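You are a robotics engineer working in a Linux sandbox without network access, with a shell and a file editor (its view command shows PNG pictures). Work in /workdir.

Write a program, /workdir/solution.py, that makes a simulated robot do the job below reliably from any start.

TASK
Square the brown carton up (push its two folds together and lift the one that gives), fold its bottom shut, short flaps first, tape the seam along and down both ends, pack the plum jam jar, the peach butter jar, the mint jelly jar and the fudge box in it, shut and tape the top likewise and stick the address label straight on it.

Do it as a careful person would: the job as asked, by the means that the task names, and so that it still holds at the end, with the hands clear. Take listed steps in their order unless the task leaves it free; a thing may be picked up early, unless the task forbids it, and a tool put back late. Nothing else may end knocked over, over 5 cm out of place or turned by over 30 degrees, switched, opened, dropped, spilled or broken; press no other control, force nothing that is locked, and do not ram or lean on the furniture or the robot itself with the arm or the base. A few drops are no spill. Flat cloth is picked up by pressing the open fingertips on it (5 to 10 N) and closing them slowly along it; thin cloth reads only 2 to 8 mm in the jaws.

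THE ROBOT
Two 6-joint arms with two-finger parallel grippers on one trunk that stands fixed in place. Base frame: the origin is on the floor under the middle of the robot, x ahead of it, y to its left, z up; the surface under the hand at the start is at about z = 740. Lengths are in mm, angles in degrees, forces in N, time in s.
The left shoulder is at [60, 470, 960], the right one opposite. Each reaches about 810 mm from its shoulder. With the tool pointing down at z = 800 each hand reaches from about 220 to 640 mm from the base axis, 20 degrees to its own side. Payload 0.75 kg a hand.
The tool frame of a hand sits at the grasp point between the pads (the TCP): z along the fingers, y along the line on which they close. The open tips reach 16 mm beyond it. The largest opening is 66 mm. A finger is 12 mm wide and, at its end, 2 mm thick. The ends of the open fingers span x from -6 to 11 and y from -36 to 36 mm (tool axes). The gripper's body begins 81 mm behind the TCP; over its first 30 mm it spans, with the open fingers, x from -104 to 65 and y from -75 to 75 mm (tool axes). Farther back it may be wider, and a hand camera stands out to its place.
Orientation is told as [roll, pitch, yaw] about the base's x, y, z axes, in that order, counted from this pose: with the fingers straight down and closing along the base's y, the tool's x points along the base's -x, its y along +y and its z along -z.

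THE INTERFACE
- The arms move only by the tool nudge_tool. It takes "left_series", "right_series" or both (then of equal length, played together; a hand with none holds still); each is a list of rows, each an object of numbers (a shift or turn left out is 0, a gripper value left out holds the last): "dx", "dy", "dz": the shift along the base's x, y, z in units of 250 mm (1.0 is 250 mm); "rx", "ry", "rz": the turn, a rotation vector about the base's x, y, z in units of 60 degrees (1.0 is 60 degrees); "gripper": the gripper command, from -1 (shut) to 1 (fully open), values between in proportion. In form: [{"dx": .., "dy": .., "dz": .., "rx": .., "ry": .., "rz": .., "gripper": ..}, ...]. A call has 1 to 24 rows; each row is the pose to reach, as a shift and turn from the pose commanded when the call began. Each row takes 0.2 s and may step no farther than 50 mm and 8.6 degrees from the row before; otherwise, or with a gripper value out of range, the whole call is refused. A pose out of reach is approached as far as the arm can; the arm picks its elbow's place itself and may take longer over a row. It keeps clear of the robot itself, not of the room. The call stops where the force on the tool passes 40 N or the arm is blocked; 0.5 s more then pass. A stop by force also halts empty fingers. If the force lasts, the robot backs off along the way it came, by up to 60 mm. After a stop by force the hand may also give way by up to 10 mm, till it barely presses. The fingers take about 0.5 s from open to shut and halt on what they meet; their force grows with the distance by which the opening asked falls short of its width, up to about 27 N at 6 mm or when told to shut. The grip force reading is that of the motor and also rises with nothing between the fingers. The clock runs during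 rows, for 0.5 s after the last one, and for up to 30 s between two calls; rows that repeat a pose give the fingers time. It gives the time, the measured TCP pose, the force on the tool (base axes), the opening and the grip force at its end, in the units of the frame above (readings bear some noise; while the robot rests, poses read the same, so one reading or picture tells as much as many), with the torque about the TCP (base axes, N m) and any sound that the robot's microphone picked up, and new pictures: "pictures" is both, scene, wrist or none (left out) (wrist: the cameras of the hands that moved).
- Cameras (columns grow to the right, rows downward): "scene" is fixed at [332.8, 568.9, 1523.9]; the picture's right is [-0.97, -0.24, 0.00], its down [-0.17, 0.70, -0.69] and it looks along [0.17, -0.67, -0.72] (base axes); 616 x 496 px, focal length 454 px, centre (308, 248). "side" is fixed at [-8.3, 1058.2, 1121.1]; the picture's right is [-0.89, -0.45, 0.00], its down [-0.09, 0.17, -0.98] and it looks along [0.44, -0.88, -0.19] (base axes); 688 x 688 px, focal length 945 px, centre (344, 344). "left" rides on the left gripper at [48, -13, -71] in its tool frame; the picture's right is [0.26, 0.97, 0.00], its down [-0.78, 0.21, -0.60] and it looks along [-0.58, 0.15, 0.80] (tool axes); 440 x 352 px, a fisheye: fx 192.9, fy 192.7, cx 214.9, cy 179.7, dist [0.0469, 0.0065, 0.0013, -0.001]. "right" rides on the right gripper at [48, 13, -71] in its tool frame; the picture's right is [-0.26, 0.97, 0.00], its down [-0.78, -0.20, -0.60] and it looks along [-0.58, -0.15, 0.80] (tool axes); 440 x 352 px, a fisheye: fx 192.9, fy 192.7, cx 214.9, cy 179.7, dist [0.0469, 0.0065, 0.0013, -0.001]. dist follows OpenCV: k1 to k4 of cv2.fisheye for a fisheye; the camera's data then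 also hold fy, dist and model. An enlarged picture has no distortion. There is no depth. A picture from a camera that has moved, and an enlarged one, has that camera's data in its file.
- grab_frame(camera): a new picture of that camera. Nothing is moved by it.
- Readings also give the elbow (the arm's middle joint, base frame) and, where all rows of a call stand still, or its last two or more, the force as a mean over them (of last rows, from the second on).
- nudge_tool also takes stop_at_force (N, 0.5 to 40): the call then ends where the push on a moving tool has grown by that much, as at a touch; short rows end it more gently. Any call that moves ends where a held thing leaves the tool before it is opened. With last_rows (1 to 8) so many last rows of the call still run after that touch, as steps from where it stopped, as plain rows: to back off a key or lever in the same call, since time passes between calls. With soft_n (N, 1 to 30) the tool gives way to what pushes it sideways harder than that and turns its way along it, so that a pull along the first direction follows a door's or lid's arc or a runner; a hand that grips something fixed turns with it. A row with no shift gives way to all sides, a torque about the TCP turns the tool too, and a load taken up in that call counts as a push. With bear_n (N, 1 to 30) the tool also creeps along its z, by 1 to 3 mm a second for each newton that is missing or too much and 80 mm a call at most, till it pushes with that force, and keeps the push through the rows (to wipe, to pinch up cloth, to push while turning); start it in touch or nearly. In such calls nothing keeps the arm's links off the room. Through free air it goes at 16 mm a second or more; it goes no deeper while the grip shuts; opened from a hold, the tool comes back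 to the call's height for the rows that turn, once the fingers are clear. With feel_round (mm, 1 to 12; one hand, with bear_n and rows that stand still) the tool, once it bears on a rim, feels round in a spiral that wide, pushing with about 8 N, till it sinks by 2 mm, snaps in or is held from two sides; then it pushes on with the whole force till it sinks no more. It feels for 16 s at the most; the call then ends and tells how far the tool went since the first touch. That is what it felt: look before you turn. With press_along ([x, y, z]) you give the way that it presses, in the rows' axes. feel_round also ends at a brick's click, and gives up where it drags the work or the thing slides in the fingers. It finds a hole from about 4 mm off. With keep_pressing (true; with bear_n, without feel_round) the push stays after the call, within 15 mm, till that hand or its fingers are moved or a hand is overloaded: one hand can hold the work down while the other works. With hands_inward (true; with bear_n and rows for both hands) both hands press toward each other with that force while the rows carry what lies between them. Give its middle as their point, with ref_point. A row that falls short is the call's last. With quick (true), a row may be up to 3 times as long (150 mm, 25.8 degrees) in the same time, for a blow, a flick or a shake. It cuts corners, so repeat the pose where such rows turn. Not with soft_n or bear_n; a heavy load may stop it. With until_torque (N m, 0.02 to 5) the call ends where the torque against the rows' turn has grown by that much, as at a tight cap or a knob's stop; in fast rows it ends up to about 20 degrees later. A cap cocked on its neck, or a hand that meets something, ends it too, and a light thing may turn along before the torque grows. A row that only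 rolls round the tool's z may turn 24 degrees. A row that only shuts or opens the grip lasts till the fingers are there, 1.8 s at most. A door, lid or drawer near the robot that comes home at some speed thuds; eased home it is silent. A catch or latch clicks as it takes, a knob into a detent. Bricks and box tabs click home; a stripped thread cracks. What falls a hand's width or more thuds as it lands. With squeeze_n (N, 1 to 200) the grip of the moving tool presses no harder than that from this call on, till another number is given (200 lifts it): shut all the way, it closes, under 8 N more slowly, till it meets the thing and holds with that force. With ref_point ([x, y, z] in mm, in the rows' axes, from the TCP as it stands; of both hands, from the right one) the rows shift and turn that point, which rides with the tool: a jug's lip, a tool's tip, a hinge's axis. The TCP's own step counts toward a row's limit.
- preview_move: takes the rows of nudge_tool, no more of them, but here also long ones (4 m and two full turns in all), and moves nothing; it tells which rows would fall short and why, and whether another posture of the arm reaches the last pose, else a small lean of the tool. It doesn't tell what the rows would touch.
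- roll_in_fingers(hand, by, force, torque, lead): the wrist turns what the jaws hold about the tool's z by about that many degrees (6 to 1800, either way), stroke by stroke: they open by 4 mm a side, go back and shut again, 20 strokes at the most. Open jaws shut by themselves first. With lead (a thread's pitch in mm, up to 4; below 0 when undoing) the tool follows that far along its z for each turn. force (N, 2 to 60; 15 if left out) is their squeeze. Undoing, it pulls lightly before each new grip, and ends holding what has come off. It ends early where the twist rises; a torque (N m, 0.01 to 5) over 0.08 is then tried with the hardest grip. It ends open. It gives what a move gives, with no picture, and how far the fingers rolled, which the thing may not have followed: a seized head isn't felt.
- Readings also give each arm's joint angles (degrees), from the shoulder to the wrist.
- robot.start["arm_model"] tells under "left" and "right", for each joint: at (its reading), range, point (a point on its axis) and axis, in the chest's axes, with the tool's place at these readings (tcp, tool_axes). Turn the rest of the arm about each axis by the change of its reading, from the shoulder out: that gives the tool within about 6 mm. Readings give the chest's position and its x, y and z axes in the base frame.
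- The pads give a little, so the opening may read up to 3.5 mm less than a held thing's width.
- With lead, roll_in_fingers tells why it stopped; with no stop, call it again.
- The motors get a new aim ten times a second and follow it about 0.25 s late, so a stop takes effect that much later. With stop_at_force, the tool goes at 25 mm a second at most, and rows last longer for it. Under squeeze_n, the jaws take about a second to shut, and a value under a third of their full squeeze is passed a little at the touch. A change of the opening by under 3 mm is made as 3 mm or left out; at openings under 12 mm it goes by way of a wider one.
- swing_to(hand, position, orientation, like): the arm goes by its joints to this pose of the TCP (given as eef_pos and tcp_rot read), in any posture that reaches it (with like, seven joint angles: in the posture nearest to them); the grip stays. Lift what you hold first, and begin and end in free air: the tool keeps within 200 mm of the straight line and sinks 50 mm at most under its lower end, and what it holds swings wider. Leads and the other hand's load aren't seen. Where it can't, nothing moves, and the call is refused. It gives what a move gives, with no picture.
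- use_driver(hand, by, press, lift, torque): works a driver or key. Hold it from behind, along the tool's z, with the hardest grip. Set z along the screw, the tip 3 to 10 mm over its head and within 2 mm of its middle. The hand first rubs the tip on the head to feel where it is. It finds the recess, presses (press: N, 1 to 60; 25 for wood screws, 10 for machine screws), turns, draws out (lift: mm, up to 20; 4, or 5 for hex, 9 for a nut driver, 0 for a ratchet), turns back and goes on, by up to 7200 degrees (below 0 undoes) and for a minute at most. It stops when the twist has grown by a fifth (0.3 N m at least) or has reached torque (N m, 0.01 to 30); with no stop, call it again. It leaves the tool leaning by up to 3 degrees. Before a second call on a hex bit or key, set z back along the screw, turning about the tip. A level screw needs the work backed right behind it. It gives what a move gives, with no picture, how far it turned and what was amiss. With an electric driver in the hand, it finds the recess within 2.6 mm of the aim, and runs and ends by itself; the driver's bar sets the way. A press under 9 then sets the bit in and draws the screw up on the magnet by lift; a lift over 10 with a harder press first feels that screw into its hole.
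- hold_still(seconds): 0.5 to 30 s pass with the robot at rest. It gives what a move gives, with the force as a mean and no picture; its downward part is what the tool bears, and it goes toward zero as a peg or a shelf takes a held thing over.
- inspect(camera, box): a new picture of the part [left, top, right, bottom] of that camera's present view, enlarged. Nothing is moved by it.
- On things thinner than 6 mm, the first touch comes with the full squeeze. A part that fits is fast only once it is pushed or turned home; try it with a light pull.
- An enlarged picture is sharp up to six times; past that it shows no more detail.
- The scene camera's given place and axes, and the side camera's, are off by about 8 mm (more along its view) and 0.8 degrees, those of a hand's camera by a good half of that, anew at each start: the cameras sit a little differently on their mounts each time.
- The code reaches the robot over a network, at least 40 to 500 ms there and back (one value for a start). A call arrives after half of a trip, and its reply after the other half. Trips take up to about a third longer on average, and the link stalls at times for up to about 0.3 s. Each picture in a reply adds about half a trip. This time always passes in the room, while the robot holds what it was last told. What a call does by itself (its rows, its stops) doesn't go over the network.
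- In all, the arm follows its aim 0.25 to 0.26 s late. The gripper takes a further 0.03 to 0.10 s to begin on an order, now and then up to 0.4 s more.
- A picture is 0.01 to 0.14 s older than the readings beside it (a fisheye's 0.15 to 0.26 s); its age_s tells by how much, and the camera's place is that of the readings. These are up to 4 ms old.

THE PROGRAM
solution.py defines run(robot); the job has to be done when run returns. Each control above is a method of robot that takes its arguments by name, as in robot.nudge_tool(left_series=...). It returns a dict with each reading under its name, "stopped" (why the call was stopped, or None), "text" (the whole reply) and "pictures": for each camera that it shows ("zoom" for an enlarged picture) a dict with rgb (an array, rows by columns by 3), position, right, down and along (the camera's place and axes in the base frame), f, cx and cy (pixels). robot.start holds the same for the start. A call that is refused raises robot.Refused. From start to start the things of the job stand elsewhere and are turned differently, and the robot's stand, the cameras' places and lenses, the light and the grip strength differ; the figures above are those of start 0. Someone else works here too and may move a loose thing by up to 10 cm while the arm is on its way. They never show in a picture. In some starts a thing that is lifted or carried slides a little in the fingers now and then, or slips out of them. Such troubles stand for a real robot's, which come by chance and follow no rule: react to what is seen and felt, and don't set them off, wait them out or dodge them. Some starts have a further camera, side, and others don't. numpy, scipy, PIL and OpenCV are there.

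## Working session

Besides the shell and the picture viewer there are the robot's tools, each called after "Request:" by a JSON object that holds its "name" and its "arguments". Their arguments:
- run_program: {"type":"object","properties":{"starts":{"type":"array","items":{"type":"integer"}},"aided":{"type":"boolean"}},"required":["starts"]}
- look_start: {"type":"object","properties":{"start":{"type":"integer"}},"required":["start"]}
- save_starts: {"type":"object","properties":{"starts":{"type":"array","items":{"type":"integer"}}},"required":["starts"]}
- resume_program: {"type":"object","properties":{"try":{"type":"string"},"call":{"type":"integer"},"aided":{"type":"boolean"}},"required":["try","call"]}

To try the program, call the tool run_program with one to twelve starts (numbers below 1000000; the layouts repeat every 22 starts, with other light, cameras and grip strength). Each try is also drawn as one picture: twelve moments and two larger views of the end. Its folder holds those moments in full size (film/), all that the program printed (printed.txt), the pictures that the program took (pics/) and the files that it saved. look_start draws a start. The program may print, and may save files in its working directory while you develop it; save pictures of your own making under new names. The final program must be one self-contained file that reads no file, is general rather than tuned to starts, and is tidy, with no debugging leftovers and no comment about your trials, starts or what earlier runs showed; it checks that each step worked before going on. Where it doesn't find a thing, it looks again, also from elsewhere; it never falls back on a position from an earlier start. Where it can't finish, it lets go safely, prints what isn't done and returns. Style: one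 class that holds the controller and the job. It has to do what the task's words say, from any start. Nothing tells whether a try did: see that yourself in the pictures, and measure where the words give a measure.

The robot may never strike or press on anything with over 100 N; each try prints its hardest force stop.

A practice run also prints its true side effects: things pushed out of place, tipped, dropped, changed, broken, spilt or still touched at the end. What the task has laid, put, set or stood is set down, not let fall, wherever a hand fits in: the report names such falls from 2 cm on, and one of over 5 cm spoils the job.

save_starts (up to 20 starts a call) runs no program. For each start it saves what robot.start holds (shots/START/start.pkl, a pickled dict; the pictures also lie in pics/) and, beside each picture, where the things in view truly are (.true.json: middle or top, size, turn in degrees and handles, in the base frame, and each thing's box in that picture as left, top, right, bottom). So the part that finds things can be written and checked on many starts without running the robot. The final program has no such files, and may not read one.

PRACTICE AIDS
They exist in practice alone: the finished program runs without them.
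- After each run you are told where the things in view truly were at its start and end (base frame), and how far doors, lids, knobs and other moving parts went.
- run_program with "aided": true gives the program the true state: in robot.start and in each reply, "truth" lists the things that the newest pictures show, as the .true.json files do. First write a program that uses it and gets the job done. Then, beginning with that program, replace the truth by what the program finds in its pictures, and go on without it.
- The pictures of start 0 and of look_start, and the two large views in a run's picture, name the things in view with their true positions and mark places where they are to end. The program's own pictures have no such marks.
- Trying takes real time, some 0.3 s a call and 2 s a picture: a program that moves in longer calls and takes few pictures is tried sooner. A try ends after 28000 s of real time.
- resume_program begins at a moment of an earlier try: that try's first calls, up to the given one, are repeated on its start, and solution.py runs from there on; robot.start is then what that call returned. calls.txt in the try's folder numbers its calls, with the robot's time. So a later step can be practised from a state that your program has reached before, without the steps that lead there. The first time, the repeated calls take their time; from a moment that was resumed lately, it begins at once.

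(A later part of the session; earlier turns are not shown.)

Request:
{"name": "run_program", "arguments": {"starts": [232,233,234,235,236,237,238,239,240,241], "aided": true}}

```text
start 232: the program ran to its end; ended at 1059 s after 679 calls; force stops 0; side effects: none; picture: runs/128_start232/film.png
truly, at the start (base frame, mm): brown carton middle [443.0, 7.0, 742.0], turned -71.0 degrees; plum jam jar middle [650.0, -94.0, 773.0], turned -150.0 degrees; brown carton inside top [404.0, -7.0, 816.0], turned -71.0 degrees; peach butter jar middle [694.0, 172.0, 773.0], turned -123.0 degrees; mint jelly jar middle [748.0, -460.0, 773.0], turned -147.0 degrees; fudge box middle [527.0, -538.0, 760.0], turned -96.0 degrees; address label middle [458.0, 337.0, 815.0], turned -96.0 degrees; brown carton left bottom flap middle [358.0, 6.0, 748.0], turned to 0.0 degrees (shut 90.0, open 0.0); brown carton front bottom flap middle [363.0, -21.0, 742.0], turned to 0.0 degrees (shut 90.0, open 0.0); red tape gun middle [489.0, -363.0, 769.0], turned 6.0 degrees; brown carton back bottom flap middle [412.0, -158.0, 751.0], turned to 0.0 degrees (shut 90.0, open 0.0); brown carton left wall middle [434.0, 33.0, 748.0], turned to 2.0 degrees (shut 90.0, open 0.0); brown carton back wall middle [492.0, -129.0, 751.0], turned to 178.0 degrees (shut 90.0, open 0.0); brown carton left top flap middle [511.0, 60.0, 748.0], turned to 0.0 degrees (shut 90.0, open 0.0); brown carton front top flap middle [524.0, 36.0, 742.0], turned to 0.0 degrees (shut 90.0, open 0.0); brown carton back top flap middle [572.0, -101.0, 751.0], turned to 0.0 degrees (shut 90.0, open 0.0)
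truly, at the end (base frame, mm): brown carton middle [383.0, -79.0, 790.0], turned 157.0 degrees; plum jam jar middle [373.0, 52.0, 780.0], turned -40.0 degrees; brown carton inside top [412.0, -10.0, 748.0], turned 157.0 degrees; peach butter jar middle [340.0, -22.0, 780.0], turned 96.0 degrees; mint jelly jar middle [491.0, -4.0, 780.0], turned -143.0 degrees; fudge box middle [423.0, 10.0, 763.0], turned -113.0 degrees; address label middle [426.0, 14.0, 840.0], turned -114.0 degrees; brown carton right top flap middle [352.0, 16.0, 834.0], turned to 90.0 degrees (shut 90.0, open 0.0); brown carton front top flap middle [398.0, -45.0, 838.0], turned to 90.2 degrees (shut 90.0, open 0.0); brown carton back top flap middle [426.0, 25.0, 838.0], turned to 90.3 degrees (shut 90.0, open 0.0); brown carton right wall middle [318.0, 31.0, 790.0], turned to 89.1 degrees (shut 90.0, open 0.0); brown carton left top flap middle [471.0, -36.0, 834.0], turned to 90.0 degrees (shut 90.0, open 0.0); brown carton back wall middle [440.0, 59.0, 790.0], turned to 90.9 degrees (shut 90.0, open 0.0); brown carton left wall middle [505.0, -50.0, 790.0], turned to 89.1 degrees (shut 90.0, open 0.0); brown carton back bottom flap middle [426.0, 25.0, 742.0], turned to 90.0 degrees (shut 90.0, open 0.0); brown carton front bottom flap middle [398.0, -45.0, 742.0], turned to 90.0 degrees (shut 90.0, open 0.0)
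truly, parts that move: brown carton left bottom flap turns from 90 (shut) to 0 (open) degrees: 0 at the start, -0.3 to 170.2 on the way, 89.7 at the end; brown carton front bottom flap turns from 90 (shut) to 0 (open) degrees: 0 at the start, 0 to 91.2 on the way, 90 at the end; brown carton back bottom flap turns from 90 (shut) to 0 (open) degrees: 0 at the start, -0.2 to 90.7 on the way, 90 at the end; brown carton left wall turns from 90 (shut) to 0 (open) degrees: 2 at the start, 2 to 135 on the way, 89.1 at the end; brown carton back wall turns from 90 (shut) to 0 (open) degrees: 178 at the start, 45 to 178 on the way, 90.9 at the end; brown carton left top flap turns from 90 (shut) to 0 (open) degrees: 0 at the start, 0 to 94.6 on the way, 90 at the end; brown carton front top flap turns from 90 (shut) to 0 (open) degrees: 0 at the start, 0 to 90.3 on the way, 90.2 at the end; brown carton back top flap turns from 90 (shut) to 0 (open) degrees: 0 at the start, -0.3 to 90.6 on the way, 90.3 at the end
through label 1058

start 233: the program ran to its end; ended at 1729 s after 1013 calls; force stops 0; side effects: none; picture: runs/128_start233/film.png
truly, at the start (base frame, mm): brown carton middle [501.0, 161.0, 742.0], turned -92.0 degrees; plum jam jar middle [507.0, 366.0, 773.0], turned -42.0 degrees; brown carton inside top [459.0, 162.0, 816.0], turned -92.0 degrees; peach butter jar middle [634.0, 317.0, 773.0], turned -69.0 degrees; mint jelly jar middle [664.0, -345.0, 773.0], turned -157.0 degrees; fudge box middle [563.0, -383.0, 760.0], turned 175.0 degrees; address label middle [365.0, 430.0, 815.0], turned -90.0 degrees; brown carton right bottom flap middle [415.0, -9.0, 744.0], turned to -0.0 degrees (shut 90.0, open 0.0); brown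 carton back bottom flap middle [412.0, 19.0, 751.0], turned to 0.0 degrees (shut 90.0, open 0.0); red tape gun middle [439.0, -213.0, 769.0], turned 6.0 degrees; brown carton back wall middle [497.0, 16.0, 751.0], turned to 178.0 degrees (shut 90.0, open 0.0); brown carton left bottom flap middle [421.0, 191.0, 748.0], turned to 0.0 degrees (shut 90.0, open 0.0); brown carton front bottom flap middle [416.0, 163.0, 742.0], turned to 0.0 degrees (shut 90.0, open 0.0); brown carton left wall middle [502.0, 188.0, 748.0], turned to 2.0 degrees (shut 90.0, open 0.0); brown carton back top flap middle [582.0, 13.0, 751.0], turned to 0.0 degrees (shut 90.0, open 0.0); label feeder middle [391.0, 430.0, 777.0], turned -90.0 degrees
truly, at the end (base frame, mm): brown carton middle [381.0, -77.0, 790.0], turned 154.0 degrees; plum jam jar middle [347.0, -22.0, 780.0], turned 132.0 degrees; brown carton inside top [413.0, -10.0, 748.0], turned 154.0 degrees; peach butter jar middle [452.0, -71.0, 780.0], turned 174.0 degrees; mint jelly jar middle [374.0, 50.0, 780.0], turned -64.0 degrees; fudge box middle [426.0, 8.0, 765.0], turned 65.0 degrees; address label middle [427.0, 16.0, 840.0], turned -114.0 degrees; brown carton right top flap middle [354.0, 19.0, 834.0], turned to 89.8 degrees (shut 90.0, open 0.0); brown carton front top flap middle [397.0, -44.0, 838.0], turned to 90.1 degrees (shut 90.0, open 0.0); brown carton back top flap middle [426.0, 25.0, 838.0], turned to 89.9 degrees (shut 90.0, open 0.0); brown carton right wall middle [320.0, 35.0, 790.0], turned to 88.6 degrees (shut 90.0, open 0.0); brown carton left top flap middle [470.0, -38.0, 834.0], turned to 89.8 degrees (shut 90.0, open 0.0); brown carton back wall middle [442.0, 59.0, 790.0], turned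 to 91.4 degrees (shut 90.0, open 0.0); red tape gun middle [440.0, -204.0, 769.0], turned 8.0 degrees; brown carton right bottom flap middle [354.0, 19.0, 745.0], turned to 89.7 degrees (shut 90.0, open 0.0); brown carton left wall middle [504.0, -53.0, 790.0], turned to 88.6 degrees (shut 90.0, open 0.0)
truly, parts that move: brown carton right bottom flap turns from 90 (shut) to 0 (open) degrees: -0 at the start, -0.8 to 165.2 on the way, 89.7 at the end; brown carton back bottom flap turns from 90 (shut) to 0 (open) degrees: 0 at the start, -0.1 to 90.7 on the way, 90 at the end; brown carton back wall turns from 90 (shut) to 0 (open) degrees: 178 at the start, 45 to 178 on the way, 91.4 at the end; brown carton left bottom flap turns from 90 (shut) to 0 (open) degrees: 0 at the start, -0.3 to 172 on the way, 89.7 at the end; brown carton front bottom flap turns from 90 (shut) to 0 (open) degrees: 0 at the start, 0 to 91.3 on the way, 90 at the end; brown carton left wall turns from 90 (shut) to 0 (open) degrees: 2 at the start, 2 to 135 on the way, 88.6 at the end; brown carton back top flap turns from 90 (shut) to 0 (open) degrees: 0 at the start, -1.7 to 90.5 on the way, 89.9 at the end; brown carton left top flap turns from 90 (shut) to 0 (open) degrees: 0 at the start, 0 to 94.6 on the way, 89.8 at the end
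through label 1728

start 234: the program ran to its end; ended at 1058 s after 657 calls; force stops 0; side effects: none; picture: runs/128_start234/film.png
truly, at the start (base frame, mm): brown carton middle [386.0, 21.0, 742.0], turned 20.0 degrees; plum jam jar middle [642.0, 171.0, 773.0], turned -117.0 degrees; brown carton inside top [400.0, -19.0, 816.0], turned 20.0 degrees; peach butter jar middle [588.0, 284.0, 773.0], turned 141.0 degrees; mint jelly jar middle [664.0, -423.0, 773.0], turned -89.0 degrees; fudge box middle [474.0, -163.0, 760.0], turned 59.0 degrees; address label middle [354.0, 247.0, 815.0], turned -72.0 degrees; red tape gun middle [439.0, -313.0, 769.0], turned 6.0 degrees; brown carton left bottom flap middle [387.0, -65.0, 748.0], turned to 0.0 degrees (shut 90.0, open 0.0); brown carton front bottom flap middle [415.0, -59.0, 742.0], turned to 0.0 degrees (shut 90.0, open 0.0); brown carton left wall middle [360.0, 11.0, 748.0], turned to 2.0 degrees (shut 90.0, open 0.0); brown carton back bottom flap middle [551.0, -10.0, 751.0], turned to 0.0 degrees (shut 90.0, open 0.0); brown carton left top flap middle [332.0, 88.0, 748.0], turned to 0.0 degrees (shut 90.0, open 0.0); brown carton back wall middle [522.0, 70.0, 751.0], turned to 178.0 degrees (shut 90.0, open 0.0); brown carton front top flap middle [357.0, 101.0, 742.0], turned to 0.0 degrees (shut 90.0, open 0.0)
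truly, at the end (base frame, mm): brown carton middle [377.0, -91.0, 790.0], turned 157.0 degrees; plum jam jar middle [341.0, -37.0, 780.0], turned 66.0 degrees; brown carton inside top [407.0, -22.0, 748.0], turned 157.0 degrees; peach butter jar middle [448.0, -82.0, 780.0], turned 72.0 degrees; mint jelly jar middle [366.0, 38.0, 780.0], turned 32.0 degrees; fudge box middle [423.0, -1.0, 765.0], turned 66.0 degrees; address label middle [419.0, 4.0, 840.0], turned -113.0 degrees; brown carton front top flap middle [392.0, -57.0, 838.0], turned to 90.2 degrees (shut 90.0, open 0.0); brown carton right top flap middle [346.0, 5.0, 834.0], turned to 89.9 degrees (shut 90.0, open 0.0); brown carton back top flap middle [419.0, 13.0, 838.0], turned to 90.2 degrees (shut 90.0, open 0.0); brown carton left top flap middle [465.0, -48.0, 834.0], turned to 89.9 degrees (shut 90.0, open 0.0); brown carton right wall middle [312.0, 19.0, 790.0], turned to 88.6 degrees (shut 90.0, open 0.0); brown carton back wall middle [434.0, 47.0, 790.0], turned to 91.4 degrees (shut 90.0, open 0.0); label feeder middle [379.0, 255.0, 777.0], turned -72.0 degrees; brown carton left wall middle [499.0, -62.0, 790.0], turned to 88.6 degrees (shut 90.0, open 0.0); red tape gun middle [436.0, -309.0, 769.0], turned 8.0 degrees
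truly, parts that move: brown carton left bottom flap turns from 90 (shut) to 0 (open) degrees: 0 at the start, -0.7 to 163 on the way, 89.7 at the end; brown carton front bottom flap turns from 90 (shut) to 0 (open) degrees: 0 at the start, -0.6 to 91.1 on the way, 90 at the end; brown carton left wall turns from 90 (shut) to 0 (open) degrees: 2 at the start, 2 to 135 on the way, 88.6 at the end; brown carton back bottom flap turns from 90 (shut) to 0 (open) degrees: 0 at the start, -0.8 to 90.7 on the way, 90 at the end; brown carton left top flap turns from 90 (shut) to 0 (open) degrees: 0 at the start, -0.1 to 98.1 on the way, 89.9 at the end; brown carton back wall turns from 90 (shut) to 0 (open) degrees: 178 at the start, 45 to 178 on the way, 91.4 at the end; brown carton front top flap turns from 90 (shut) to 0 (open) degrees: 0 at the start, -1 to 90.4 on the way, 90.2 at the end; brown carton back top flap turns from 90 (shut) to 0 (open) degrees: 0 at the start, 0 to 90.5 on the way, 90.2 at the end
through label 1058

start 235: the program ran to its end; ended at 1017 s after 690 calls; force stops 0; side effects: none; picture: runs/128_start235/film.png
truly, at the start (base frame, mm): brown carton middle [475.0, -2.0, 742.0], turned -109.0 degrees; plum jam jar middle [561.0, 210.0, 773.0], turned 69.0 degrees; brown carton inside top [435.0, 12.0, 816.0], turned -109.0 degrees; peach butter jar middle [651.0, -87.0, 773.0], turned -65.0 degrees; mint jelly jar middle [329.0, -549.0, 773.0], turned -86.0 degrees; fudge box middle [643.0, -213.0, 760.0], turned 41.0 degrees; address label middle [326.0, 241.0, 815.0], turned -86.0 degrees; brown carton back wall middle [429.0, -139.0, 751.0], turned to 178.0 degrees (shut 90.0, open 0.0); red tape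 gun middle [439.0, -413.0, 769.0], turned 6.0 degrees; brown carton back bottom flap middle [348.0, -112.0, 751.0], turned to 0.0 degrees (shut 90.0, open 0.0); brown carton back top flap middle [510.0, -166.0, 751.0], turned to 0.0 degrees (shut 90.0, open 0.0); brown carton left bottom flap middle [407.0, 50.0, 748.0], turned to 0.0 degrees (shut 90.0, open 0.0); label feeder middle [352.0, 243.0, 777.0], turned -86.0 degrees; brown carton front bottom flap middle [394.0, 25.0, 742.0], turned to 0.0 degrees (shut 90.0, open 0.0); brown carton left wall middle [484.0, 25.0, 748.0], turned to 2.0 degrees (shut 90.0, open 0.0); brown carton front top flap middle [556.0, -29.0, 742.0], turned to 0.0 degrees (shut 90.0, open 0.0)
truly, at the end (base frame, mm): brown carton middle [376.0, -95.0, 790.0], turned 157.0 degrees; plum jam jar middle [336.0, -44.0, 780.0], turned -88.0 degrees; brown carton inside top [406.0, -27.0, 748.0], turned 157.0 degrees; peach butter jar middle [364.0, 34.0, 780.0], turned -34.0 degrees; mint jelly jar middle [487.0, -20.0, 780.0], turned -150.0 degrees; fudge box middle [418.0, -9.0, 763.0], turned 67.0 degrees; address label middle [416.0, -1.0, 840.0], turned -114.0 degrees; brown carton right top flap middle [346.0, -1.0, 834.0], turned to 89.8 degrees (shut 90.0, open 0.0); brown carton front top flap middle [391.0, -62.0, 838.0], turned to 90.2 degrees (shut 90.0, open 0.0); brown carton back top flap middle [419.0, 8.0, 838.0], turned to 90.0 degrees (shut 90.0, open 0.0); brown carton left top flap middle [464.0, -53.0, 834.0], turned to 89.8 degrees (shut 90.0, open 0.0); brown carton right wall middle [312.0, 14.0, 790.0], turned to 89.2 degrees (shut 90.0, open 0.0); brown carton back wall middle [434.0, 42.0, 790.0], turned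 to 90.8 degrees (shut 90.0, open 0.0); label feeder middle [353.0, 244.0, 777.0], turned -85.0 degrees; brown carton left wall middle [498.0, -67.0, 790.0], turned to 89.2 degrees (shut 90.0, open 0.0); brown carton front bottom flap middle [391.0, -62.0, 742.0], turned to 90.0 degrees (shut 90.0, open 0.0)
truly, parts that move: brown carton back wall turns from 90 (shut) to 0 (open) degrees: 178 at the start, 45 to 178 on the way, 90.8 at the end; brown carton back bottom flap turns from 90 (shut) to 0 (open) degrees: 0 at the start, -0.2 to 90.9 on the way, 90 at the end; brown carton back top flap turns from 90 (shut) to 0 (open) degrees: 0 at the start, -0.6 to 90.6 on the way, 90 at the end; brown carton left bottom flap turns from 90 (shut) to 0 (open) degrees: 0 at the start, -0.3 to 168.6 on the way, 89.7 at the end; brown carton front bottom flap turns from 90 (shut) to 0 (open) degrees: 0 at the start, 0 to 91.2 on the way, 90 at the end; brown carton left wall turns from 90 (shut) to 0 (open) degrees: 2 at the start, 2 to 135 on the way, 89.2 at the end; brown carton front top flap turns from 90 (shut) to 0 (open) degrees: 0 at the start, -0.4 to 90.4 on the way, 90.2 at the end; brown carton left top flap turns from 90 (shut) to 0 (open) degrees: 0 at the start, 0 to 95.7 on the way, 89.8 at the end
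through label 1017

start 236: the program ran to its end; ended at 1020 s after 638 calls; force stops 0; side effects: none; picture: runs/128_start236/film.png
truly, at the start (base frame, mm): brown carton middle [395.0, 25.0, 742.0], turned -91.0 degrees; plum jam jar middle [688.0, 231.0, 773.0], turned -163.0 degrees; brown carton inside top [353.0, 26.0, 816.0], turned -91.0 degrees; peach butter jar middle [439.0, 236.0, 773.0], turned -159.0 degrees; mint jelly jar middle [648.0, -356.0, 773.0], turned 7.0 degrees; fudge box middle [615.0, -144.0, 760.0], turned -161.0 degrees; address label middle [492.0, 388.0, 815.0], turned -77.0 degrees; brown carton back wall middle [392.0, -120.0, 751.0], turned to 178.0 degrees (shut 90.0, open 0.0); brown carton back bottom flap middle [307.0, -118.0, 751.0], turned to 0.0 degrees (shut 90.0, open 0.0); brown carton back top flap middle [477.0, -121.0, 751.0], turned to 0.0 degrees (shut 90.0, open 0.0); red tape gun middle [439.0, -313.0, 769.0], turned 6.0 degrees; brown carton front bottom flap middle [310.0, 27.0, 742.0], turned to 0.0 degrees (shut 90.0, open 0.0); brown carton left wall middle [395.0, 53.0, 748.0], turned to 2.0 degrees (shut 90.0, open 0.0); brown carton front top flap middle [480.0, 24.0, 742.0], turned to 0.0 degrees (shut 90.0, open 0.0); brown carton left bottom flap middle [314.0, 54.0, 748.0], turned to 0.0 degrees (shut 90.0, open 0.0); brown carton left top flap middle [476.0, 51.0, 748.0], turned to 0.0 degrees (shut 90.0, open 0.0)
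truly, at the end (base frame, mm): brown carton middle [376.0, -74.0, 790.0], turned 156.0 degrees; plum jam jar middle [340.0, -16.0, 780.0], turned 55.0 degrees; brown carton inside top [406.0, -6.0, 748.0], turned 156.0 degrees; peach butter jar middle [445.0, -59.0, 780.0], turned 137.0 degrees; mint jelly jar middle [366.0, 55.0, 780.0], turned 28.0 degrees; fudge box middle [419.0, 15.0, 763.0], turned -113.0 degrees; address label middle [416.0, 19.0, 840.0], turned -113.0 degrees; brown carton right top flap middle [345.0, 21.0, 834.0], turned to 89.8 degrees (shut 90.0, open 0.0); brown carton front top flap middle [390.0, -40.0, 838.0], turned to 90.2 degrees (shut 90.0, open 0.0); brown carton back top flap middle [419.0, 30.0, 838.0], turned to 90.0 degrees (shut 90.0, open 0.0); brown carton left top flap middle [464.0, -32.0, 834.0], turned to 89.8 degrees (shut 90.0, open 0.0); brown carton right wall middle [311.0, 36.0, 790.0], turned to 89.0 degrees (shut 90.0, open 0.0); brown carton back wall middle [433.0, 63.0, 790.0], turned to 91.0 degrees (shut 90.0, open 0.0); brown carton left wall middle [498.0, -46.0, 790.0], turned to 89.0 degrees (shut 90.0, open 0.0); brown carton front bottom flap middle [391.0, -40.0, 742.0], turned to 90.0 degrees (shut 90.0, open 0.0); brown carton back bottom flap middle [419.0, 30.0, 742.0], turned to 90.0 degrees (shut 90.0, open 0.0)
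truly, parts that move: brown carton back wall turns from 90 (shut) to 0 (open) degrees: 178 at the start, 45 to 178 on the way, 91 at the end; brown carton back bottom flap turns from 90 (shut) to 0 (open) degrees: 0 at the start, -0.4 to 90.9 on the way, 90 at the end; brown carton back top flap turns from 90 (shut) to 0 (open) degrees: 0 at the start, -2.2 to 90.3 on the way, 90 at the end; brown carton front bottom flap turns from 90 (shut) to 0 (open) degrees: 0 at the start, 0 to 91.3 on the way, 90 at the end; brown carton left wall turns from 90 (shut) to 0 (open) degrees: 2 at the start, 2 to 135 on the way, 89 at the end; brown carton front top flap turns from 90 (shut) to 0 (open) degrees: 0 at the start, 0 to 90.4 on the way, 90.2 at the end; brown carton left bottom flap turns from 90 (shut) to 0 (open) degrees: 0 at the start, -0.1 to 172 on the way, 89.7 at the end; brown carton left top flap turns from 90 (shut) to 0 (open) degrees: 0 at the start, 0 to 93.6 on the way, 89.8 at the end
through label 1020

start 237: the program ran to its end; ended at 1166 s after 611 calls; force stops 0; side effects: none; picture: runs/128_start237/film.png
truly, at the start (base frame, mm): brown carton middle [416.0, -11.0, 742.0], turned -99.0 degrees; plum jam jar middle [640.0, 378.0, 773.0], turned 106.0 degrees; brown carton inside top [374.0, -4.0, 816.0], turned -99.0 degrees; peach butter jar middle [503.0, 162.0, 773.0], turned 83.0 degrees; mint jelly jar middle [651.0, -199.0, 773.0], turned 123.0 degrees; fudge box middle [685.0, -422.0, 760.0], turned 43.0 degrees; address label middle [403.0, 290.0, 815.0], turned -95.0 degrees; brown carton back bottom flap middle [308.0, -140.0, 751.0], turned to 0.0 degrees (shut 90.0, open 0.0); brown carton back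 wall middle [392.0, -154.0, 751.0], turned to 178.0 degrees (shut 90.0, open 0.0); brown carton back top flap middle [476.0, -168.0, 751.0], turned to 0.0 degrees (shut 90.0, open 0.0); brown carton front bottom flap middle [332.0, 3.0, 742.0], turned to 0.0 degrees (shut 90.0, open 0.0); brown carton left bottom flap middle [340.0, 29.0, 748.0], turned to 0.0 degrees (shut 90.0, open 0.0); brown carton left wall middle [420.0, 16.0, 748.0], turned to 2.0 degrees (shut 90.0, open 0.0); brown carton front top flap middle [499.0, -25.0, 742.0], turned to 0.0 degrees (shut 90.0, open 0.0); red tape gun middle [439.0, -363.0, 769.0], turned 6.0 degrees; brown carton left top flap middle [500.0, 3.0, 748.0], turned to 0.0 degrees (shut 90.0, open 0.0)
truly, at the end (base frame, mm): brown carton middle [381.0, -78.0, 790.0], turned 153.0 degrees; plum jam jar middle [344.0, -21.0, 780.0], turned -56.0 degrees; brown carton inside top [414.0, -11.0, 748.0], turned 153.0 degrees; peach butter jar middle [447.0, -69.0, 780.0], turned 164.0 degrees; mint jelly jar middle [378.0, 49.0, 780.0], turned -160.0 degrees; fudge box middle [428.0, 6.0, 765.0], turned 64.0 degrees; address label middle [424.0, 15.0, 840.0], turned -117.0 degrees; brown carton right top flap middle [355.0, 19.0, 834.0], turned to 89.8 degrees (shut 90.0, open 0.0); brown carton front top flap middle [397.0, -45.0, 838.0], turned to 90.1 degrees (shut 90.0, open 0.0); brown carton back top flap middle [428.0, 23.0, 838.0], turned to 90.1 degrees (shut 90.0, open 0.0); brown carton left top flap middle [470.0, -41.0, 834.0], turned to 89.8 degrees (shut 90.0, open 0.0); brown carton right wall middle [322.0, 35.0, 790.0], turned to 88.8 degrees (shut 90.0, open 0.0); brown carton back wall middle [445.0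, 56.0, 790.0], turned to 91.2 degrees (shut 90.0, open 0.0); label feeder middle [429.0, 288.0, 777.0], turned -95.0 degrees; brown carton left wall middle [504.0, -57.0, 790.0], turned to 88.8 degrees (shut 90.0, open 0.0); brown carton front bottom flap middle [397.0, -45.0, 742.0], turned to 90.0 degrees (shut 90.0, open 0.0)
truly, parts that move: brown carton back bottom flap turns from 90 (shut) to 0 (open) degrees: 0 at the start, -0.3 to 90.6 on the way, 90 at the end; brown carton back wall turns from 90 (shut) to 0 (open) degrees: 178 at the start, 45 to 178 on the way, 91.2 at the end; brown carton back top flap turns from 90 (shut) to 0 (open) degrees: 0 at the start, -2 to 90.4 on the way, 90.1 at the end; brown carton front bottom flap turns from 90 (shut) to 0 (open) degrees: 0 at the start, 0 to 90.9 on the way, 90 at the end; brown carton left bottom flap turns from 90 (shut) to 0 (open) degrees: 0 at the start, -0.2 to 166.5 on the way, 89.7 at the end; brown carton left wall turns from 90 (shut) to 0 (open) degrees: 2 at the start, 2 to 135 on the way, 88.8 at the end; brown carton front top flap turns from 90 (shut) to 0 (open) degrees: 0 at the start, -0.2 to 90.4 on the way, 90.1 at the end; brown carton left top flap turns from 90 (shut) to 0 (open) degrees: 0 at the start, 0 to 91.9 on the way, 89.8 at the end
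through label 1166

start 238: the program ran to its end; ended at 1432 s after 805 calls; force stops 9, the hardest at 46 N; side effects: none; picture: runs/128_start238/film.png
truly, at the start (base frame, mm): brown carton middle [369.0, -97.0, 742.0], turned -62.0 degrees; plum jam jar middle [616.0, -104.0, 773.0], turned -114.0 degrees; brown carton inside top [332.0, -117.0, 816.0], turned -62.0 degrees; peach butter jar middle [512.0, 355.0, 773.0], turned 9.0 degrees; mint jelly jar middle [433.0, -595.0, 773.0], turned 84.0 degrees; fudge box middle [649.0, -278.0, 760.0], turned 35.0 degrees; address label middle [453.0, 209.0, 815.0], turned -119.0 degrees; brown carton back bottom flap middle [363.0, -265.0, 751.0], turned to 0.0 degrees (shut 90.0, open 0.0); brown carton back wall middle [438.0, -225.0, 751.0], turned to 178.0 degrees (shut 90.0, open 0.0); red tape gun middle [439.0, -413.0, 769.0], turned 6.0 degrees; label feeder middle [476.0, 196.0, 777.0], turned -119.0 degrees; brown carton left top flap middle [428.0, -35.0, 748.0], turned to 0.0 degrees (shut 90.0, open 0.0); brown carton back top flap middle [513.0, -185.0, 751.0], turned to 0.0 degrees (shut 90.0, open 0.0); brown carton left wall middle [356.0, -73.0, 748.0], turned to 2.0 degrees (shut 90.0, open 0.0); brown carton front bottom flap middle [294.0, -137.0, 742.0], turned to 0.0 degrees (shut 90.0, open 0.0); brown carton left bottom flap middle [285.0, -111.0, 748.0], turned to 0.0 degrees (shut 90.0, open 0.0)
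truly, at the end (base frame, mm): brown carton middle [556.0, -120.0, 790.0], turned 164.0 degrees; plum jam jar middle [518.0, 14.0, 780.0], turned 43.0 degrees; brown carton inside top [576.0, -49.0, 748.0], turned 164.0 degrees; peach butter jar middle [510.0, -78.0, 780.0], turned -86.0 degrees; mint jelly jar middle [588.0, -4.0, 776.0], turned 72.0 degrees; fudge box middle [617.0, -286.0, 760.0], turned 49.0 degrees; address label middle [453.0, 217.0, 815.0], turned -124.0 degrees; brown carton front top flap middle [555.0, -121.0, 875.0], turned to -1.5 degrees (shut 90.0, open 0.0); red tape gun middle [441.0, -414.0, 769.0], turned 1.0 degrees; brown carton left top flap middle [657.0, -72.0, 868.0], turned to 25.4 degrees (shut 90.0, open 0.0); brown carton left wall middle [673.0, -76.0, 790.0], turned to 88.8 degrees (shut 90.0, open 0.0); leaflet middle [864.0, -156.0, 873.0], turned -92.0 degrees; brown carton right top flap middle [476.0, -21.0, 871.0], turned to -1.5 degrees (shut 90.0, open 0.0); brown carton front bottom flap middle [566.0, -85.0, 742.0], turned to 90.1 degrees (shut 90.0, open 0.0); brown carton left bottom flap middle [637.0, -67.0, 749.0], turned to 95.3 degrees (shut 90.0, open 0.0); brown carton back top flap middle [594.0, 24.0, 875.0], turned to -1.5 degrees (shut 90.0, open 0.0)
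truly, parts that move: brown carton back bottom flap turns from 90 (shut) to 0 (open) degrees: 0 at the start, -0.2 to 90.8 on the way, 90 at the end; brown carton back wall turns from 90 (shut) to 0 (open) degrees: 178 at the start, 45 to 178 on the way, 91.2 at the end; brown carton left top flap turns from 90 (shut) to 0 (open) degrees: 0 at the start, -3 to 51.1 on the way, 25.4 at the end; brown carton back top flap turns from 90 (shut) to 0 (open) degrees: 0 at the start, -3 to 2.9 on the way, -1.5 at the end; brown carton left wall turns from 90 (shut) to 0 (open) degrees: 2 at the start, 2 to 135 on the way, 88.8 at the end; brown carton front bottom flap turns from 90 (shut) to 0 (open) degrees: 0 at the start, 0 to 91.2 on the way, 90.1 at the end; brown carton left bottom flap turns from 90 (shut) to 0 (open) degrees: 0 at the start, 0 to 166.1 on the way, 95.3 at the end; brown carton front top flap turns from 90 (shut) to 0 (open) degrees: 0 at the start, -1.5 to 2.5 on the way, -1.5 at the end
FAILED in fudge Unfinished('stopped in row 6 (right hand): the force on the tool passed its limit at 40 N (the readings are from after t

start 239: the program ran to its end; ended at 1101 s after 624 calls; force stops 0; side effects: none; picture: runs/128_start239/film.png
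truly, at the start (base frame, mm): brown carton middle [401.0, 107.0, 742.0], turned -75.0 degrees; plum jam jar middle [608.0, 142.0, 773.0], turned 15.0 degrees; brown carton inside top [361.0, 96.0, 816.0], turned -75.0 degrees; peach butter jar middle [497.0, 286.0, 773.0], turned -42.0 degrees; mint jelly jar middle [686.0, -239.0, 773.0], turned 56.0 degrees; fudge box middle [423.0, -390.0, 760.0], turned 13.0 degrees; address label middle [453.0, 482.0, 815.0], turned -127.0 degrees; brown carton back bottom flap middle [357.0, -55.0, 751.0], turned to 0.0 degrees (shut 90.0, open 0.0); brown carton right bottom flap middle [368.0, -81.0, 744.0], turned to -0.0 degrees (shut 90.0, open 0.0); red tape gun middle [439.0, -213.0, 769.0], turned 6.0 degrees; brown carton back wall middle [439.0, -33.0, 751.0], turned to 178.0 degrees (shut 90.0, open 0.0); brown carton left wall middle [394.0, 134.0, 748.0], turned to 2.0 degrees (shut 90.0, open 0.0); brown carton left top flap middle [473.0, 155.0, 748.0], turned to 0.0 degrees (shut 90.0, open 0.0); brown carton front bottom flap middle [319.0, 85.0, 742.0], turned to 0.0 degrees (shut 90.0, open 0.0); brown carton back top flap middle [521.0, -11.0, 751.0], turned to 0.0 degrees (shut 90.0, open 0.0); brown carton left bottom flap middle [316.0, 113.0, 748.0], turned to 0.0 degrees (shut 90.0, open 0.0)
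truly, at the end (base frame, mm): brown carton middle [378.0, -76.0, 790.0], turned 153.0 degrees; plum jam jar middle [344.0, -21.0, 780.0], turned -111.0 degrees; brown carton inside top [411.0, -10.0, 748.0], turned 153.0 degrees; peach butter jar middle [441.0, -64.0, 780.0], turned -122.0 degrees; mint jelly jar middle [372.0, 50.0, 780.0], turned 151.0 degrees; fudge box middle [425.0, 8.0, 765.0], turned 64.0 degrees; address label middle [423.0, 16.0, 840.0], turned -116.0 degrees; brown carton front top flap middle [395.0, -43.0, 838.0], turned to 90.1 degrees (shut 90.0, open 0.0); brown carton right top flap middle [352.0, 21.0, 834.0], turned to 89.8 degrees (shut 90.0, open 0.0); brown carton back top flap middle [425.0, 25.0, 838.0], turned to 90.1 degrees (shut 90.0, open 0.0); brown carton left top flap middle [467.0, -39.0, 834.0], turned to 89.8 degrees (shut 90.0, open 0.0); brown carton right wall middle [319.0, 37.0, 790.0], turned to 88.4 degrees (shut 90.0, open 0.0); brown carton back wall middle [441.0, 58.0, 790.0], turned to 91.6 degrees (shut 90.0, open 0.0); red tape gun middle [445.0, -208.0, 769.0], turned 6.0 degrees; brown carton left wall middle [501.0, -55.0, 790.0], turned to 88.4 degrees (shut 90.0, open 0.0); brown carton right bottom flap middle [352.0, 21.0, 745.0], turned to 89.7 degrees (shut 90.0, open 0.0)
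truly, parts that move: brown carton back bottom flap turns from 90 (shut) to 0 (open) degrees: 0 at the start, -0.4 to 90.6 on the way, 90 at the end; brown carton right bottom flap turns from 90 (shut) to 0 (open) degrees: -0 at the start, -1.1 to 163.3 on the way, 89.7 at the end; brown carton back wall turns from 90 (shut) to 0 (open) degrees: 178 at the start, 45 to 178 on the way, 91.6 at the end; brown carton left wall turns from 90 (shut) to 0 (open) degrees: 2 at the start, 2 to 135 on the way, 88.4 at the end; brown carton left top flap turns from 90 (shut) to 0 (open) degrees: 0 at the start, 0 to 95.9 on the way, 89.8 at the end; brown carton front bottom flap turns from 90 (shut) to 0 (open) degrees: 0 at the start, 0 to 90.9 on the way, 90 at the end; brown carton back top flap turns from 90 (shut) to 0 (open) degrees: 0 at the start, -1.5 to 90.6 on the way, 90.1 at the end; brown carton left bottom flap turns from 90 (shut) to 0 (open) degrees: 0 at the start, -0.7 to 169.9 on the way, 89.7 at the end
through label 1101

start 240: the program ran to its end; ended at 1019 s after 642 calls; force stops 0; side effects: none; picture: runs/128_start240/film.png
truly, at the start (base frame, mm): brown carton middle [451.0, 50.0, 742.0], turned -91.0 degrees; plum jam jar middle [598.0, 195.0, 773.0], turned -175.0 degrees; brown carton inside top [409.0, 50.0, 816.0], turned -91.0 degrees; peach butter jar middle [598.0, 282.0, 773.0], turned 41.0 degrees; mint jelly jar middle [662.0, -90.0, 773.0], turned 76.0 degrees; fudge box middle [493.0, -469.0, 760.0], turned 102.0 degrees; address label middle [423.0, 294.0, 815.0], turned -85.0 degrees; brown carton back bottom flap middle [365.0, -94.0, 751.0], turned to 0.0 degrees (shut 90.0, open 0.0); brown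 carton right bottom flap middle [368.0, -122.0, 744.0], turned to -0.0 degrees (shut 90.0, open 0.0); brown carton back wall middle [450.0, -95.0, 751.0], turned to 178.0 degrees (shut 90.0, open 0.0); red tape gun middle [439.0, -263.0, 769.0], turned 6.0 degrees; brown carton back top flap middle [535.0, -96.0, 751.0], turned to 0.0 degrees (shut 90.0, open 0.0); brown carton front bottom flap middle [366.0, 50.0, 742.0], turned to 0.0 degrees (shut 90.0, open 0.0); brown carton left bottom flap middle [370.0, 78.0, 748.0], turned to 0.0 degrees (shut 90.0, open 0.0); brown carton left wall middle [451.0, 77.0, 748.0], turned to 2.0 degrees (shut 90.0, open 0.0); brown carton front top flap middle [536.0, 49.0, 742.0], turned to 0.0 degrees (shut 90.0, open 0.0)
truly, at the end (base frame, mm): brown carton middle [380.0, -82.0, 790.0], turned 154.0 degrees; plum jam jar middle [340.0, -27.0, 780.0], turned 70.0 degrees; brown carton inside top [413.0, -16.0, 748.0], turned 154.0 degrees; peach butter jar middle [453.0, -81.0, 780.0], turned 48.0 degrees; mint jelly jar middle [374.0, 47.0, 780.0], turned 170.0 degrees; fudge box middle [427.0, 4.0, 765.0], turned 62.0 degrees; address label middle [426.0, 10.0, 840.0], turned -116.0 degrees; brown carton right top flap middle [354.0, 14.0, 834.0], turned to 89.8 degrees (shut 90.0, open 0.0); brown carton front top flap middle [396.0, -49.0, 838.0], turned to 90.1 degrees (shut 90.0, open 0.0); brown carton back top flap middle [427.0, 19.0, 838.0], turned to 89.8 degrees (shut 90.0, open 0.0); brown carton right wall middle [320.0, 30.0, 790.0], turned to 89.0 degrees (shut 90.0, open 0.0); brown carton left top flap middle [470.0, -44.0, 834.0], turned to 89.8 degrees (shut 90.0, open 0.0); brown carton back wall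 middle [443.0, 52.0, 790.0], turned to 91.0 degrees (shut 90.0, open 0.0); red tape gun middle [440.0, -260.0, 769.0], turned 2.0 degrees; brown carton right bottom flap middle [354.0, 14.0, 745.0], turned to 89.7 degrees (shut 90.0, open 0.0); brown carton left wall middle [503.0, -60.0, 790.0], turned to 89.0 degrees (shut 90.0, open 0.0)
truly, parts that move: brown carton back bottom flap turns from 90 (shut) to 0 (open) degrees: 0 at the start, -1.5 to 90.3 on the way, 90 at the end; brown carton right bottom flap turns from 90 (shut) to 0 (open) degrees: -0 at the start, -0.3 to 162.7 on the way, 89.7 at the end; brown carton back wall turns from 90 (shut) to 0 (open) degrees: 178 at the start, 45 to 178 on the way, 91 at the end; brown carton back top flap turns from 90 (shut) to 0 (open) degrees: 0 at the start, -1 to 90.4 on the way, 89.8 at the end; brown carton front bottom flap turns from 90 (shut) to 0 (open) degrees: 0 at the start, -1.2 to 91.1 on the way, 90 at the end; brown carton left bottom flap turns from 90 (shut) to 0 (open) degrees: 0 at the start, -1.6 to 163.5 on the way, 89.7 at the end; brown carton left wall turns from 90 (shut) to 0 (open) degrees: 2 at the start, 2 to 135 on the way, 89 at the end; brown carton front top flap turns from 90 (shut) to 0 (open) degrees: 0 at the start, -1.2 to 90.3 on the way, 90.1 at the end
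through label 1019

start 241: the program ran to its end; ended at 1110 s after 674 calls; force stops 0; side effects: none; picture: runs/128_start241/film.png
truly, at the start (base frame, mm): brown carton middle [415.0, 132.0, 742.0], turned -90.0 degrees; plum jam jar middle [630.0, 59.0, 773.0], turned -81.0 degrees; brown carton inside top [373.0, 132.0, 816.0], turned -90.0 degrees; peach butter jar middle [623.0, 299.0, 773.0], turned -121.0 degrees; mint jelly jar middle [518.0, -406.0, 773.0], turned 36.0 degrees; fudge box middle [658.0, -238.0, 760.0], turned 30.0 degrees; address label middle [365.0, 430.0, 815.0], turned -90.0 degrees; brown carton left wall middle [415.0, 160.0, 748.0], turned to 2.0 degrees (shut 90.0, open 0.0); brown carton left bottom flap middle [334.0, 160.0, 748.0], turned to 0.0 degrees (shut 90.0, open 0.0); brown carton front bottom flap middle [330.0, 132.0, 742.0], turned to 0.0 degrees (shut 90.0, open 0.0); brown carton left top flap middle [496.0, 160.0, 748.0], turned to 0.0 degrees (shut 90.0, open 0.0); brown carton front top flap middle [500.0, 132.0, 742.0], turned to 0.0 degrees (shut 90.0, open 0.0); brown carton back bottom flap middle [330.0, -12.0, 751.0], turned to 0.0 degrees (shut 90.0, open 0.0); label feeder middle [391.0, 430.0, 777.0], turned -90.0 degrees; brown carton back wall middle [415.0, -12.0, 751.0], turned to 178.0 degrees (shut 90.0, open 0.0); red tape gun middle [439.0, -213.0, 769.0], turned 6.0 degrees
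truly, at the end (base frame, mm): brown carton middle [383.0, -76.0, 790.0], turned 155.0 degrees; plum jam jar middle [341.0, -21.0, 780.0], turned 164.0 degrees; brown carton inside top [414.0, -8.0, 748.0], turned 155.0 degrees; peach butter jar middle [456.0, -73.0, 780.0], turned -160.0 degrees; mint jelly jar middle [378.0, 52.0, 780.0], turned 177.0 degrees; fudge box middle [427.0, 8.0, 765.0], turned 66.0 degrees; address label middle [422.0, 19.0, 840.0], turned -116.0 degrees; brown carton right top flap middle [354.0, 20.0, 834.0], turned to 89.8 degrees (shut 90.0, open 0.0); brown carton front top flap middle [398.0, -42.0, 838.0], turned to 90.2 degrees (shut 90.0, open 0.0); brown carton back top flap middle [427.0, 27.0, 838.0], turned to 90.2 degrees (shut 90.0, open 0.0); brown carton right wall middle [320.0, 35.0, 790.0], turned to 88.8 degrees (shut 90.0, open 0.0); brown carton left top flap middle [471.0, -36.0, 834.0], turned to 89.8 degrees (shut 90.0, open 0.0); brown carton back wall middle [443.0, 60.0, 790.0], turned to 91.2 degrees (shut 90.0, open 0.0); red tape gun middle [439.0, -207.0, 769.0], turned 6.0 degrees; brown carton left wall middle [505.0, -51.0, 790.0], turned to 88.8 degrees (shut 90.0, open 0.0); brown carton front bottom flap middle [398.0, -42.0, 742.0], turned to 90.0 degrees (shut 90.0, open 0.0)
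truly, parts that move: brown carton left wall turns from 90 (shut) to 0 (open) degrees: 2 at the start, 2 to 135 on the way, 88.8 at the end; brown carton left bottom flap turns from 90 (shut) to 0 (open) degrees: 0 at the start, 0 to 169.4 on the way, 89.7 at the end; brown carton front bottom flap turns from 90 (shut) to 0 (open) degrees: 0 at the start, 0 to 91.3 on the way, 90 at the end; brown carton left top flap turns from 90 (shut) to 0 (open) degrees: 0 at the start, -0.9 to 91.8 on the way, 89.8 at the end; brown carton front top flap turns from 90 (shut) to 0 (open) degrees: 0 at the start, -2.5 to 90.3 on the way, 90.2 at the end; brown carton back bottom flap turns from 90 (shut) to 0 (open) degrees: 0 at the start, 0 to 90.9 on the way, 90 at the end; brown carton back wall turns from 90 (shut) to 0 (open) degrees: 178 at the start, 45 to 178 on the way, 91.2 at the end; brown carton back top flap turns from 90 (shut) to 0 (open) degrees: 0 at the start, -1.5 to 90.4 on the way, 90.2 at the end
through label 1109
```

```bash
cd /workdir; ./st 128 | cut -c1-330
```

```text
232 L12 THROUGH 1058 dr2 ga1 cr1 se2 | taped 4 7; tip2:blocked; peach:blocked; mint:the mint jelly jar slipped; taped 5 8; stuck 0.72 [ 4.3 28.8 0. ] -3.55271367
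233 L13 THROUGH 1728 se3 dr1 ga1 cr1 | open:blocked; bottom:the tape would not take; bottom:blocked; bottom:the tape would not take; bottom:the tape would not take; taped 5 8; fudge:thud; fudge:stopped in row 1 (right hand): the held thing left the tool; the c; top:blocked; top:the tape would not take; taped 5 8; stuck 0.71 [ 3.
234 L14 THROUGH 1058 dr4 ga1 cr1 se1 | taped 4 7; taped 5 8; stuck 0.71 [ 2.6 30.8 0. ] 0.0
235 L15 THROUGH 1017 dr1 ga1 cr1 se3 | taped 5 8; peach:stopped in row 3 (right hand): the held thing left the tool; the c; mint:blocked; taped 5 8; stuck 0.73 [-0.5 29.2 0. ] 7.105427357
236 L16 THROUGH 1020 dr2 ga2 cr1 se1 | open:blocked; taped 4 7; taped 5 8; stuck 0.68 [ 1.8 28.1 0. ] 1.499999999
237 L17 THROUGH 1166 dr1 ga1 cr1 se3 | taped 4 7; taped 5 8; label:the label had moved; stuck 0.65 [-1.1 28.6 0. ] 0.0
238 L18 fudge 886 dr1 ga1 cr1 se3 | taped 4 7; plum:stopped in row 2 (right hand): the force on the tool passed its li; plum:stopped in row 3 (right hand): the force on the tool passed its li; fudge:stopped in row 7 (right hand): the force on the tool passed its li; fudge:stopped in row 7 (right hand): the force on the tool pass
239 L19 THROUGH 1101 dr1 ga1 cr1 se1 | taped 5 7; taped 4 7; stuck 0.73 [ 1.8 30. 0. ] -7.105427357
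240 L20 THROUGH 1019 dr2 ga1 cr1 se1 | taped 5 8; top:blocked; taped 5 8; stuck 0.74 [ 2.5 32.2 0. ] 7.105427357
241 L21 THROUGH 1109 dr3 ga2 cr1 se1 | taped 5 8; fudge:blocked; taped 4 7; stuck 0.71 [-2.1 30.9 0. ] -1.5
```

```bash
cd /workdir; ./lg 128 238 tip2 175 | grep -v "^err \[[-0-9. ]*\]\( -\?[0-9]*\)\?$\|^! seen" | head -48
```

```text
== tip2 568
! limit left [25.9 69.5 42.7 89.1 98.6 -25.1]
! limit left [25.9 69.5 42.7 89.1 98.6 -25.1]
! limit left [26.5 69.4 42.6 89.3 98.1 -25. ]
squeezed | l e[14 10 2] F[10 6 -2] o66 | r e[0 -3 -1] F[-9 -12 5] o65
turned 3.5 | l e[14 7 6] F[1 14 11] o66 | r e[5 -10 -6] F[-5 -18 2] o66
set down | l e[13 4 10] F[-6 17 16] o66 | r e[4 -12 -9] F[-9 -26 5] o66
! carton upright [409.2 -45.1 -23.7 -0.3] [4. -3. -2. 5.] 0.83
err [2. -0.] -0.0 true [-1. 1. -0. 0. 0.]
== plum 609
! searched plum jam jar 0.73 [-32. 57. 0.] 0
! settle:470 ['stopped in row 2 (right hand): the force on the tool passed its limit at 41 N (the readings are from after the']
! MISHAP stopped in row 2 (right hand): the force on the tool passed its limit at 41 N (the readings are from after the stop); the commanded pose is now the measured one
! carton upright [413.8 -38.1 -24.6 -0.1] [4. -4. -2. 2.] 0.82
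err [2.2 0.6] 0.1 true [-1. 1. -0. -0. -1.]
! settle:470 ['stopped in row 3 (right hand): the force on the tool passed its limit at 46 N (the readings are from after the']
! MISHAP stopped in row 3 (right hand): the force on the tool passed its limit at 46 N (the readings are from after the stop); the commanded pose is now the measured one
! carton upright [412.1 -25.2 -26.4 -1.6] [4. 0. 0. 29.] 0.86
err [-0.5 1.6] 0.3 true [-1. 1. 0. -0. 26.]
picked plum jam jar 75.0 8 | l e[-1 -2 -6] F[0 0 1] o66 | r e[0 1 2] F[-7 -5 2] o51
! aside plum jam jar [600. -560. 740.]
down | l e[-1 -2 -6] F[-1 0 0] o66 | r e[2 -1 4] F[0 -2 3] o51
! carton upright [412.9 -25.8 -26. -0.5] [4. -3. -0. 30.] 0.83
err [0.5 1.3] 0.7 true [-1. 1. 0. -0. 26.]
picked plum jam jar -30.0 0 | l e[0 2 1] F[2 -1 0] o66 | r e[0 -1 0] F[-5 1 1] o51
in | l e[-1 3 3] F[1 -1 0] o66 | r e[3 0 0] F[1 1 0] o51
down | l e[-1 3 3] F[2 -1 0] o66 | r e[2 1 7] F[-2 -2 4] o51
== peach 781
! carton upright [418. -21.4 -24.1 -0.6] [3. 0. -1. 30.] 0.81
err [1.3 0.8] 0.6 true [-1. 0. 0. -0. 26.] plum[-65 42 -56]6
picked peach butter jar -45.0 0 | l e[-1 0 -1] F[-2 0 0] o51 | r e[-1 0 6] F[1 1 1] o66
in | l e[2 -2 2] F[-8 7 -1] o51 | r e[-2 0 8] F[2 0 -1] o66
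down | l e[3 -3 10] F[3 0 10] o51 | r e[-2 0 8] F[1 1 0] o66
== mint 831
! carton upright [418.3 -21.1 -24.4 -0.8] [3. -0. -1. 31.] 0.79
err [1.4 1.3] 0.3 true [-1. 0. 0. -0. 26.] plum[-64 42 -57]4 peac[-54 -40 -56]4
picked mint jelly jar 30.0 0 | l e[-1 0 6] F[1 -2 0] o66 | r e[0 -2 0] F[-2 1 1] o51
in | l e[-2 0 8] F[0 -1 0] o66 | r e[1 1 7] F[0 0 1] o51
down | l e[-2 0 8] F[1 -1 0] o66 | r e[-4 10 23] F[-7 -2 14] o51
== fudge 886
! carton upright [460.1 -38.2 -35.4 -0.9] [4. 1. 2. 29.] 0.81
err [-0.7 1.1] 0.3 true [-1. 0. 0. -1. 26.] plum[-75 44 -59]2 peac[-54 -39 -58]2 mint[-2 46 -63]
picked fudge box 35.5 0 | l e[0 0 1] F[0 -1 0] o66 | r e[2 0 0] F[-2 -1 1] o44
in | l e[0 0 2] F[0 -1 -1] o66 | r e[3 4 14] F[-2 -1 9] o44
! set_down:1494 ['stopped in row 7 (right hand): the force on the tool passed its limit at 40 N (the readings are from after the']
! MISHAP stopped in row 7 (right hand): the force on the tool passed its limit at 40 N (the readings are from after the stop); the commanded pose is now the measured one
! carton upright [476.3 -45.8 -32.3 -0.8] [3. -1. -1. 30.] 0.81
err [0.9 1.5] -0.6 true [-1. -0. 0. -2. 26.] plum[-72 46 -60] peac[-54 -47 -60] mint[-1 47 -63]
```

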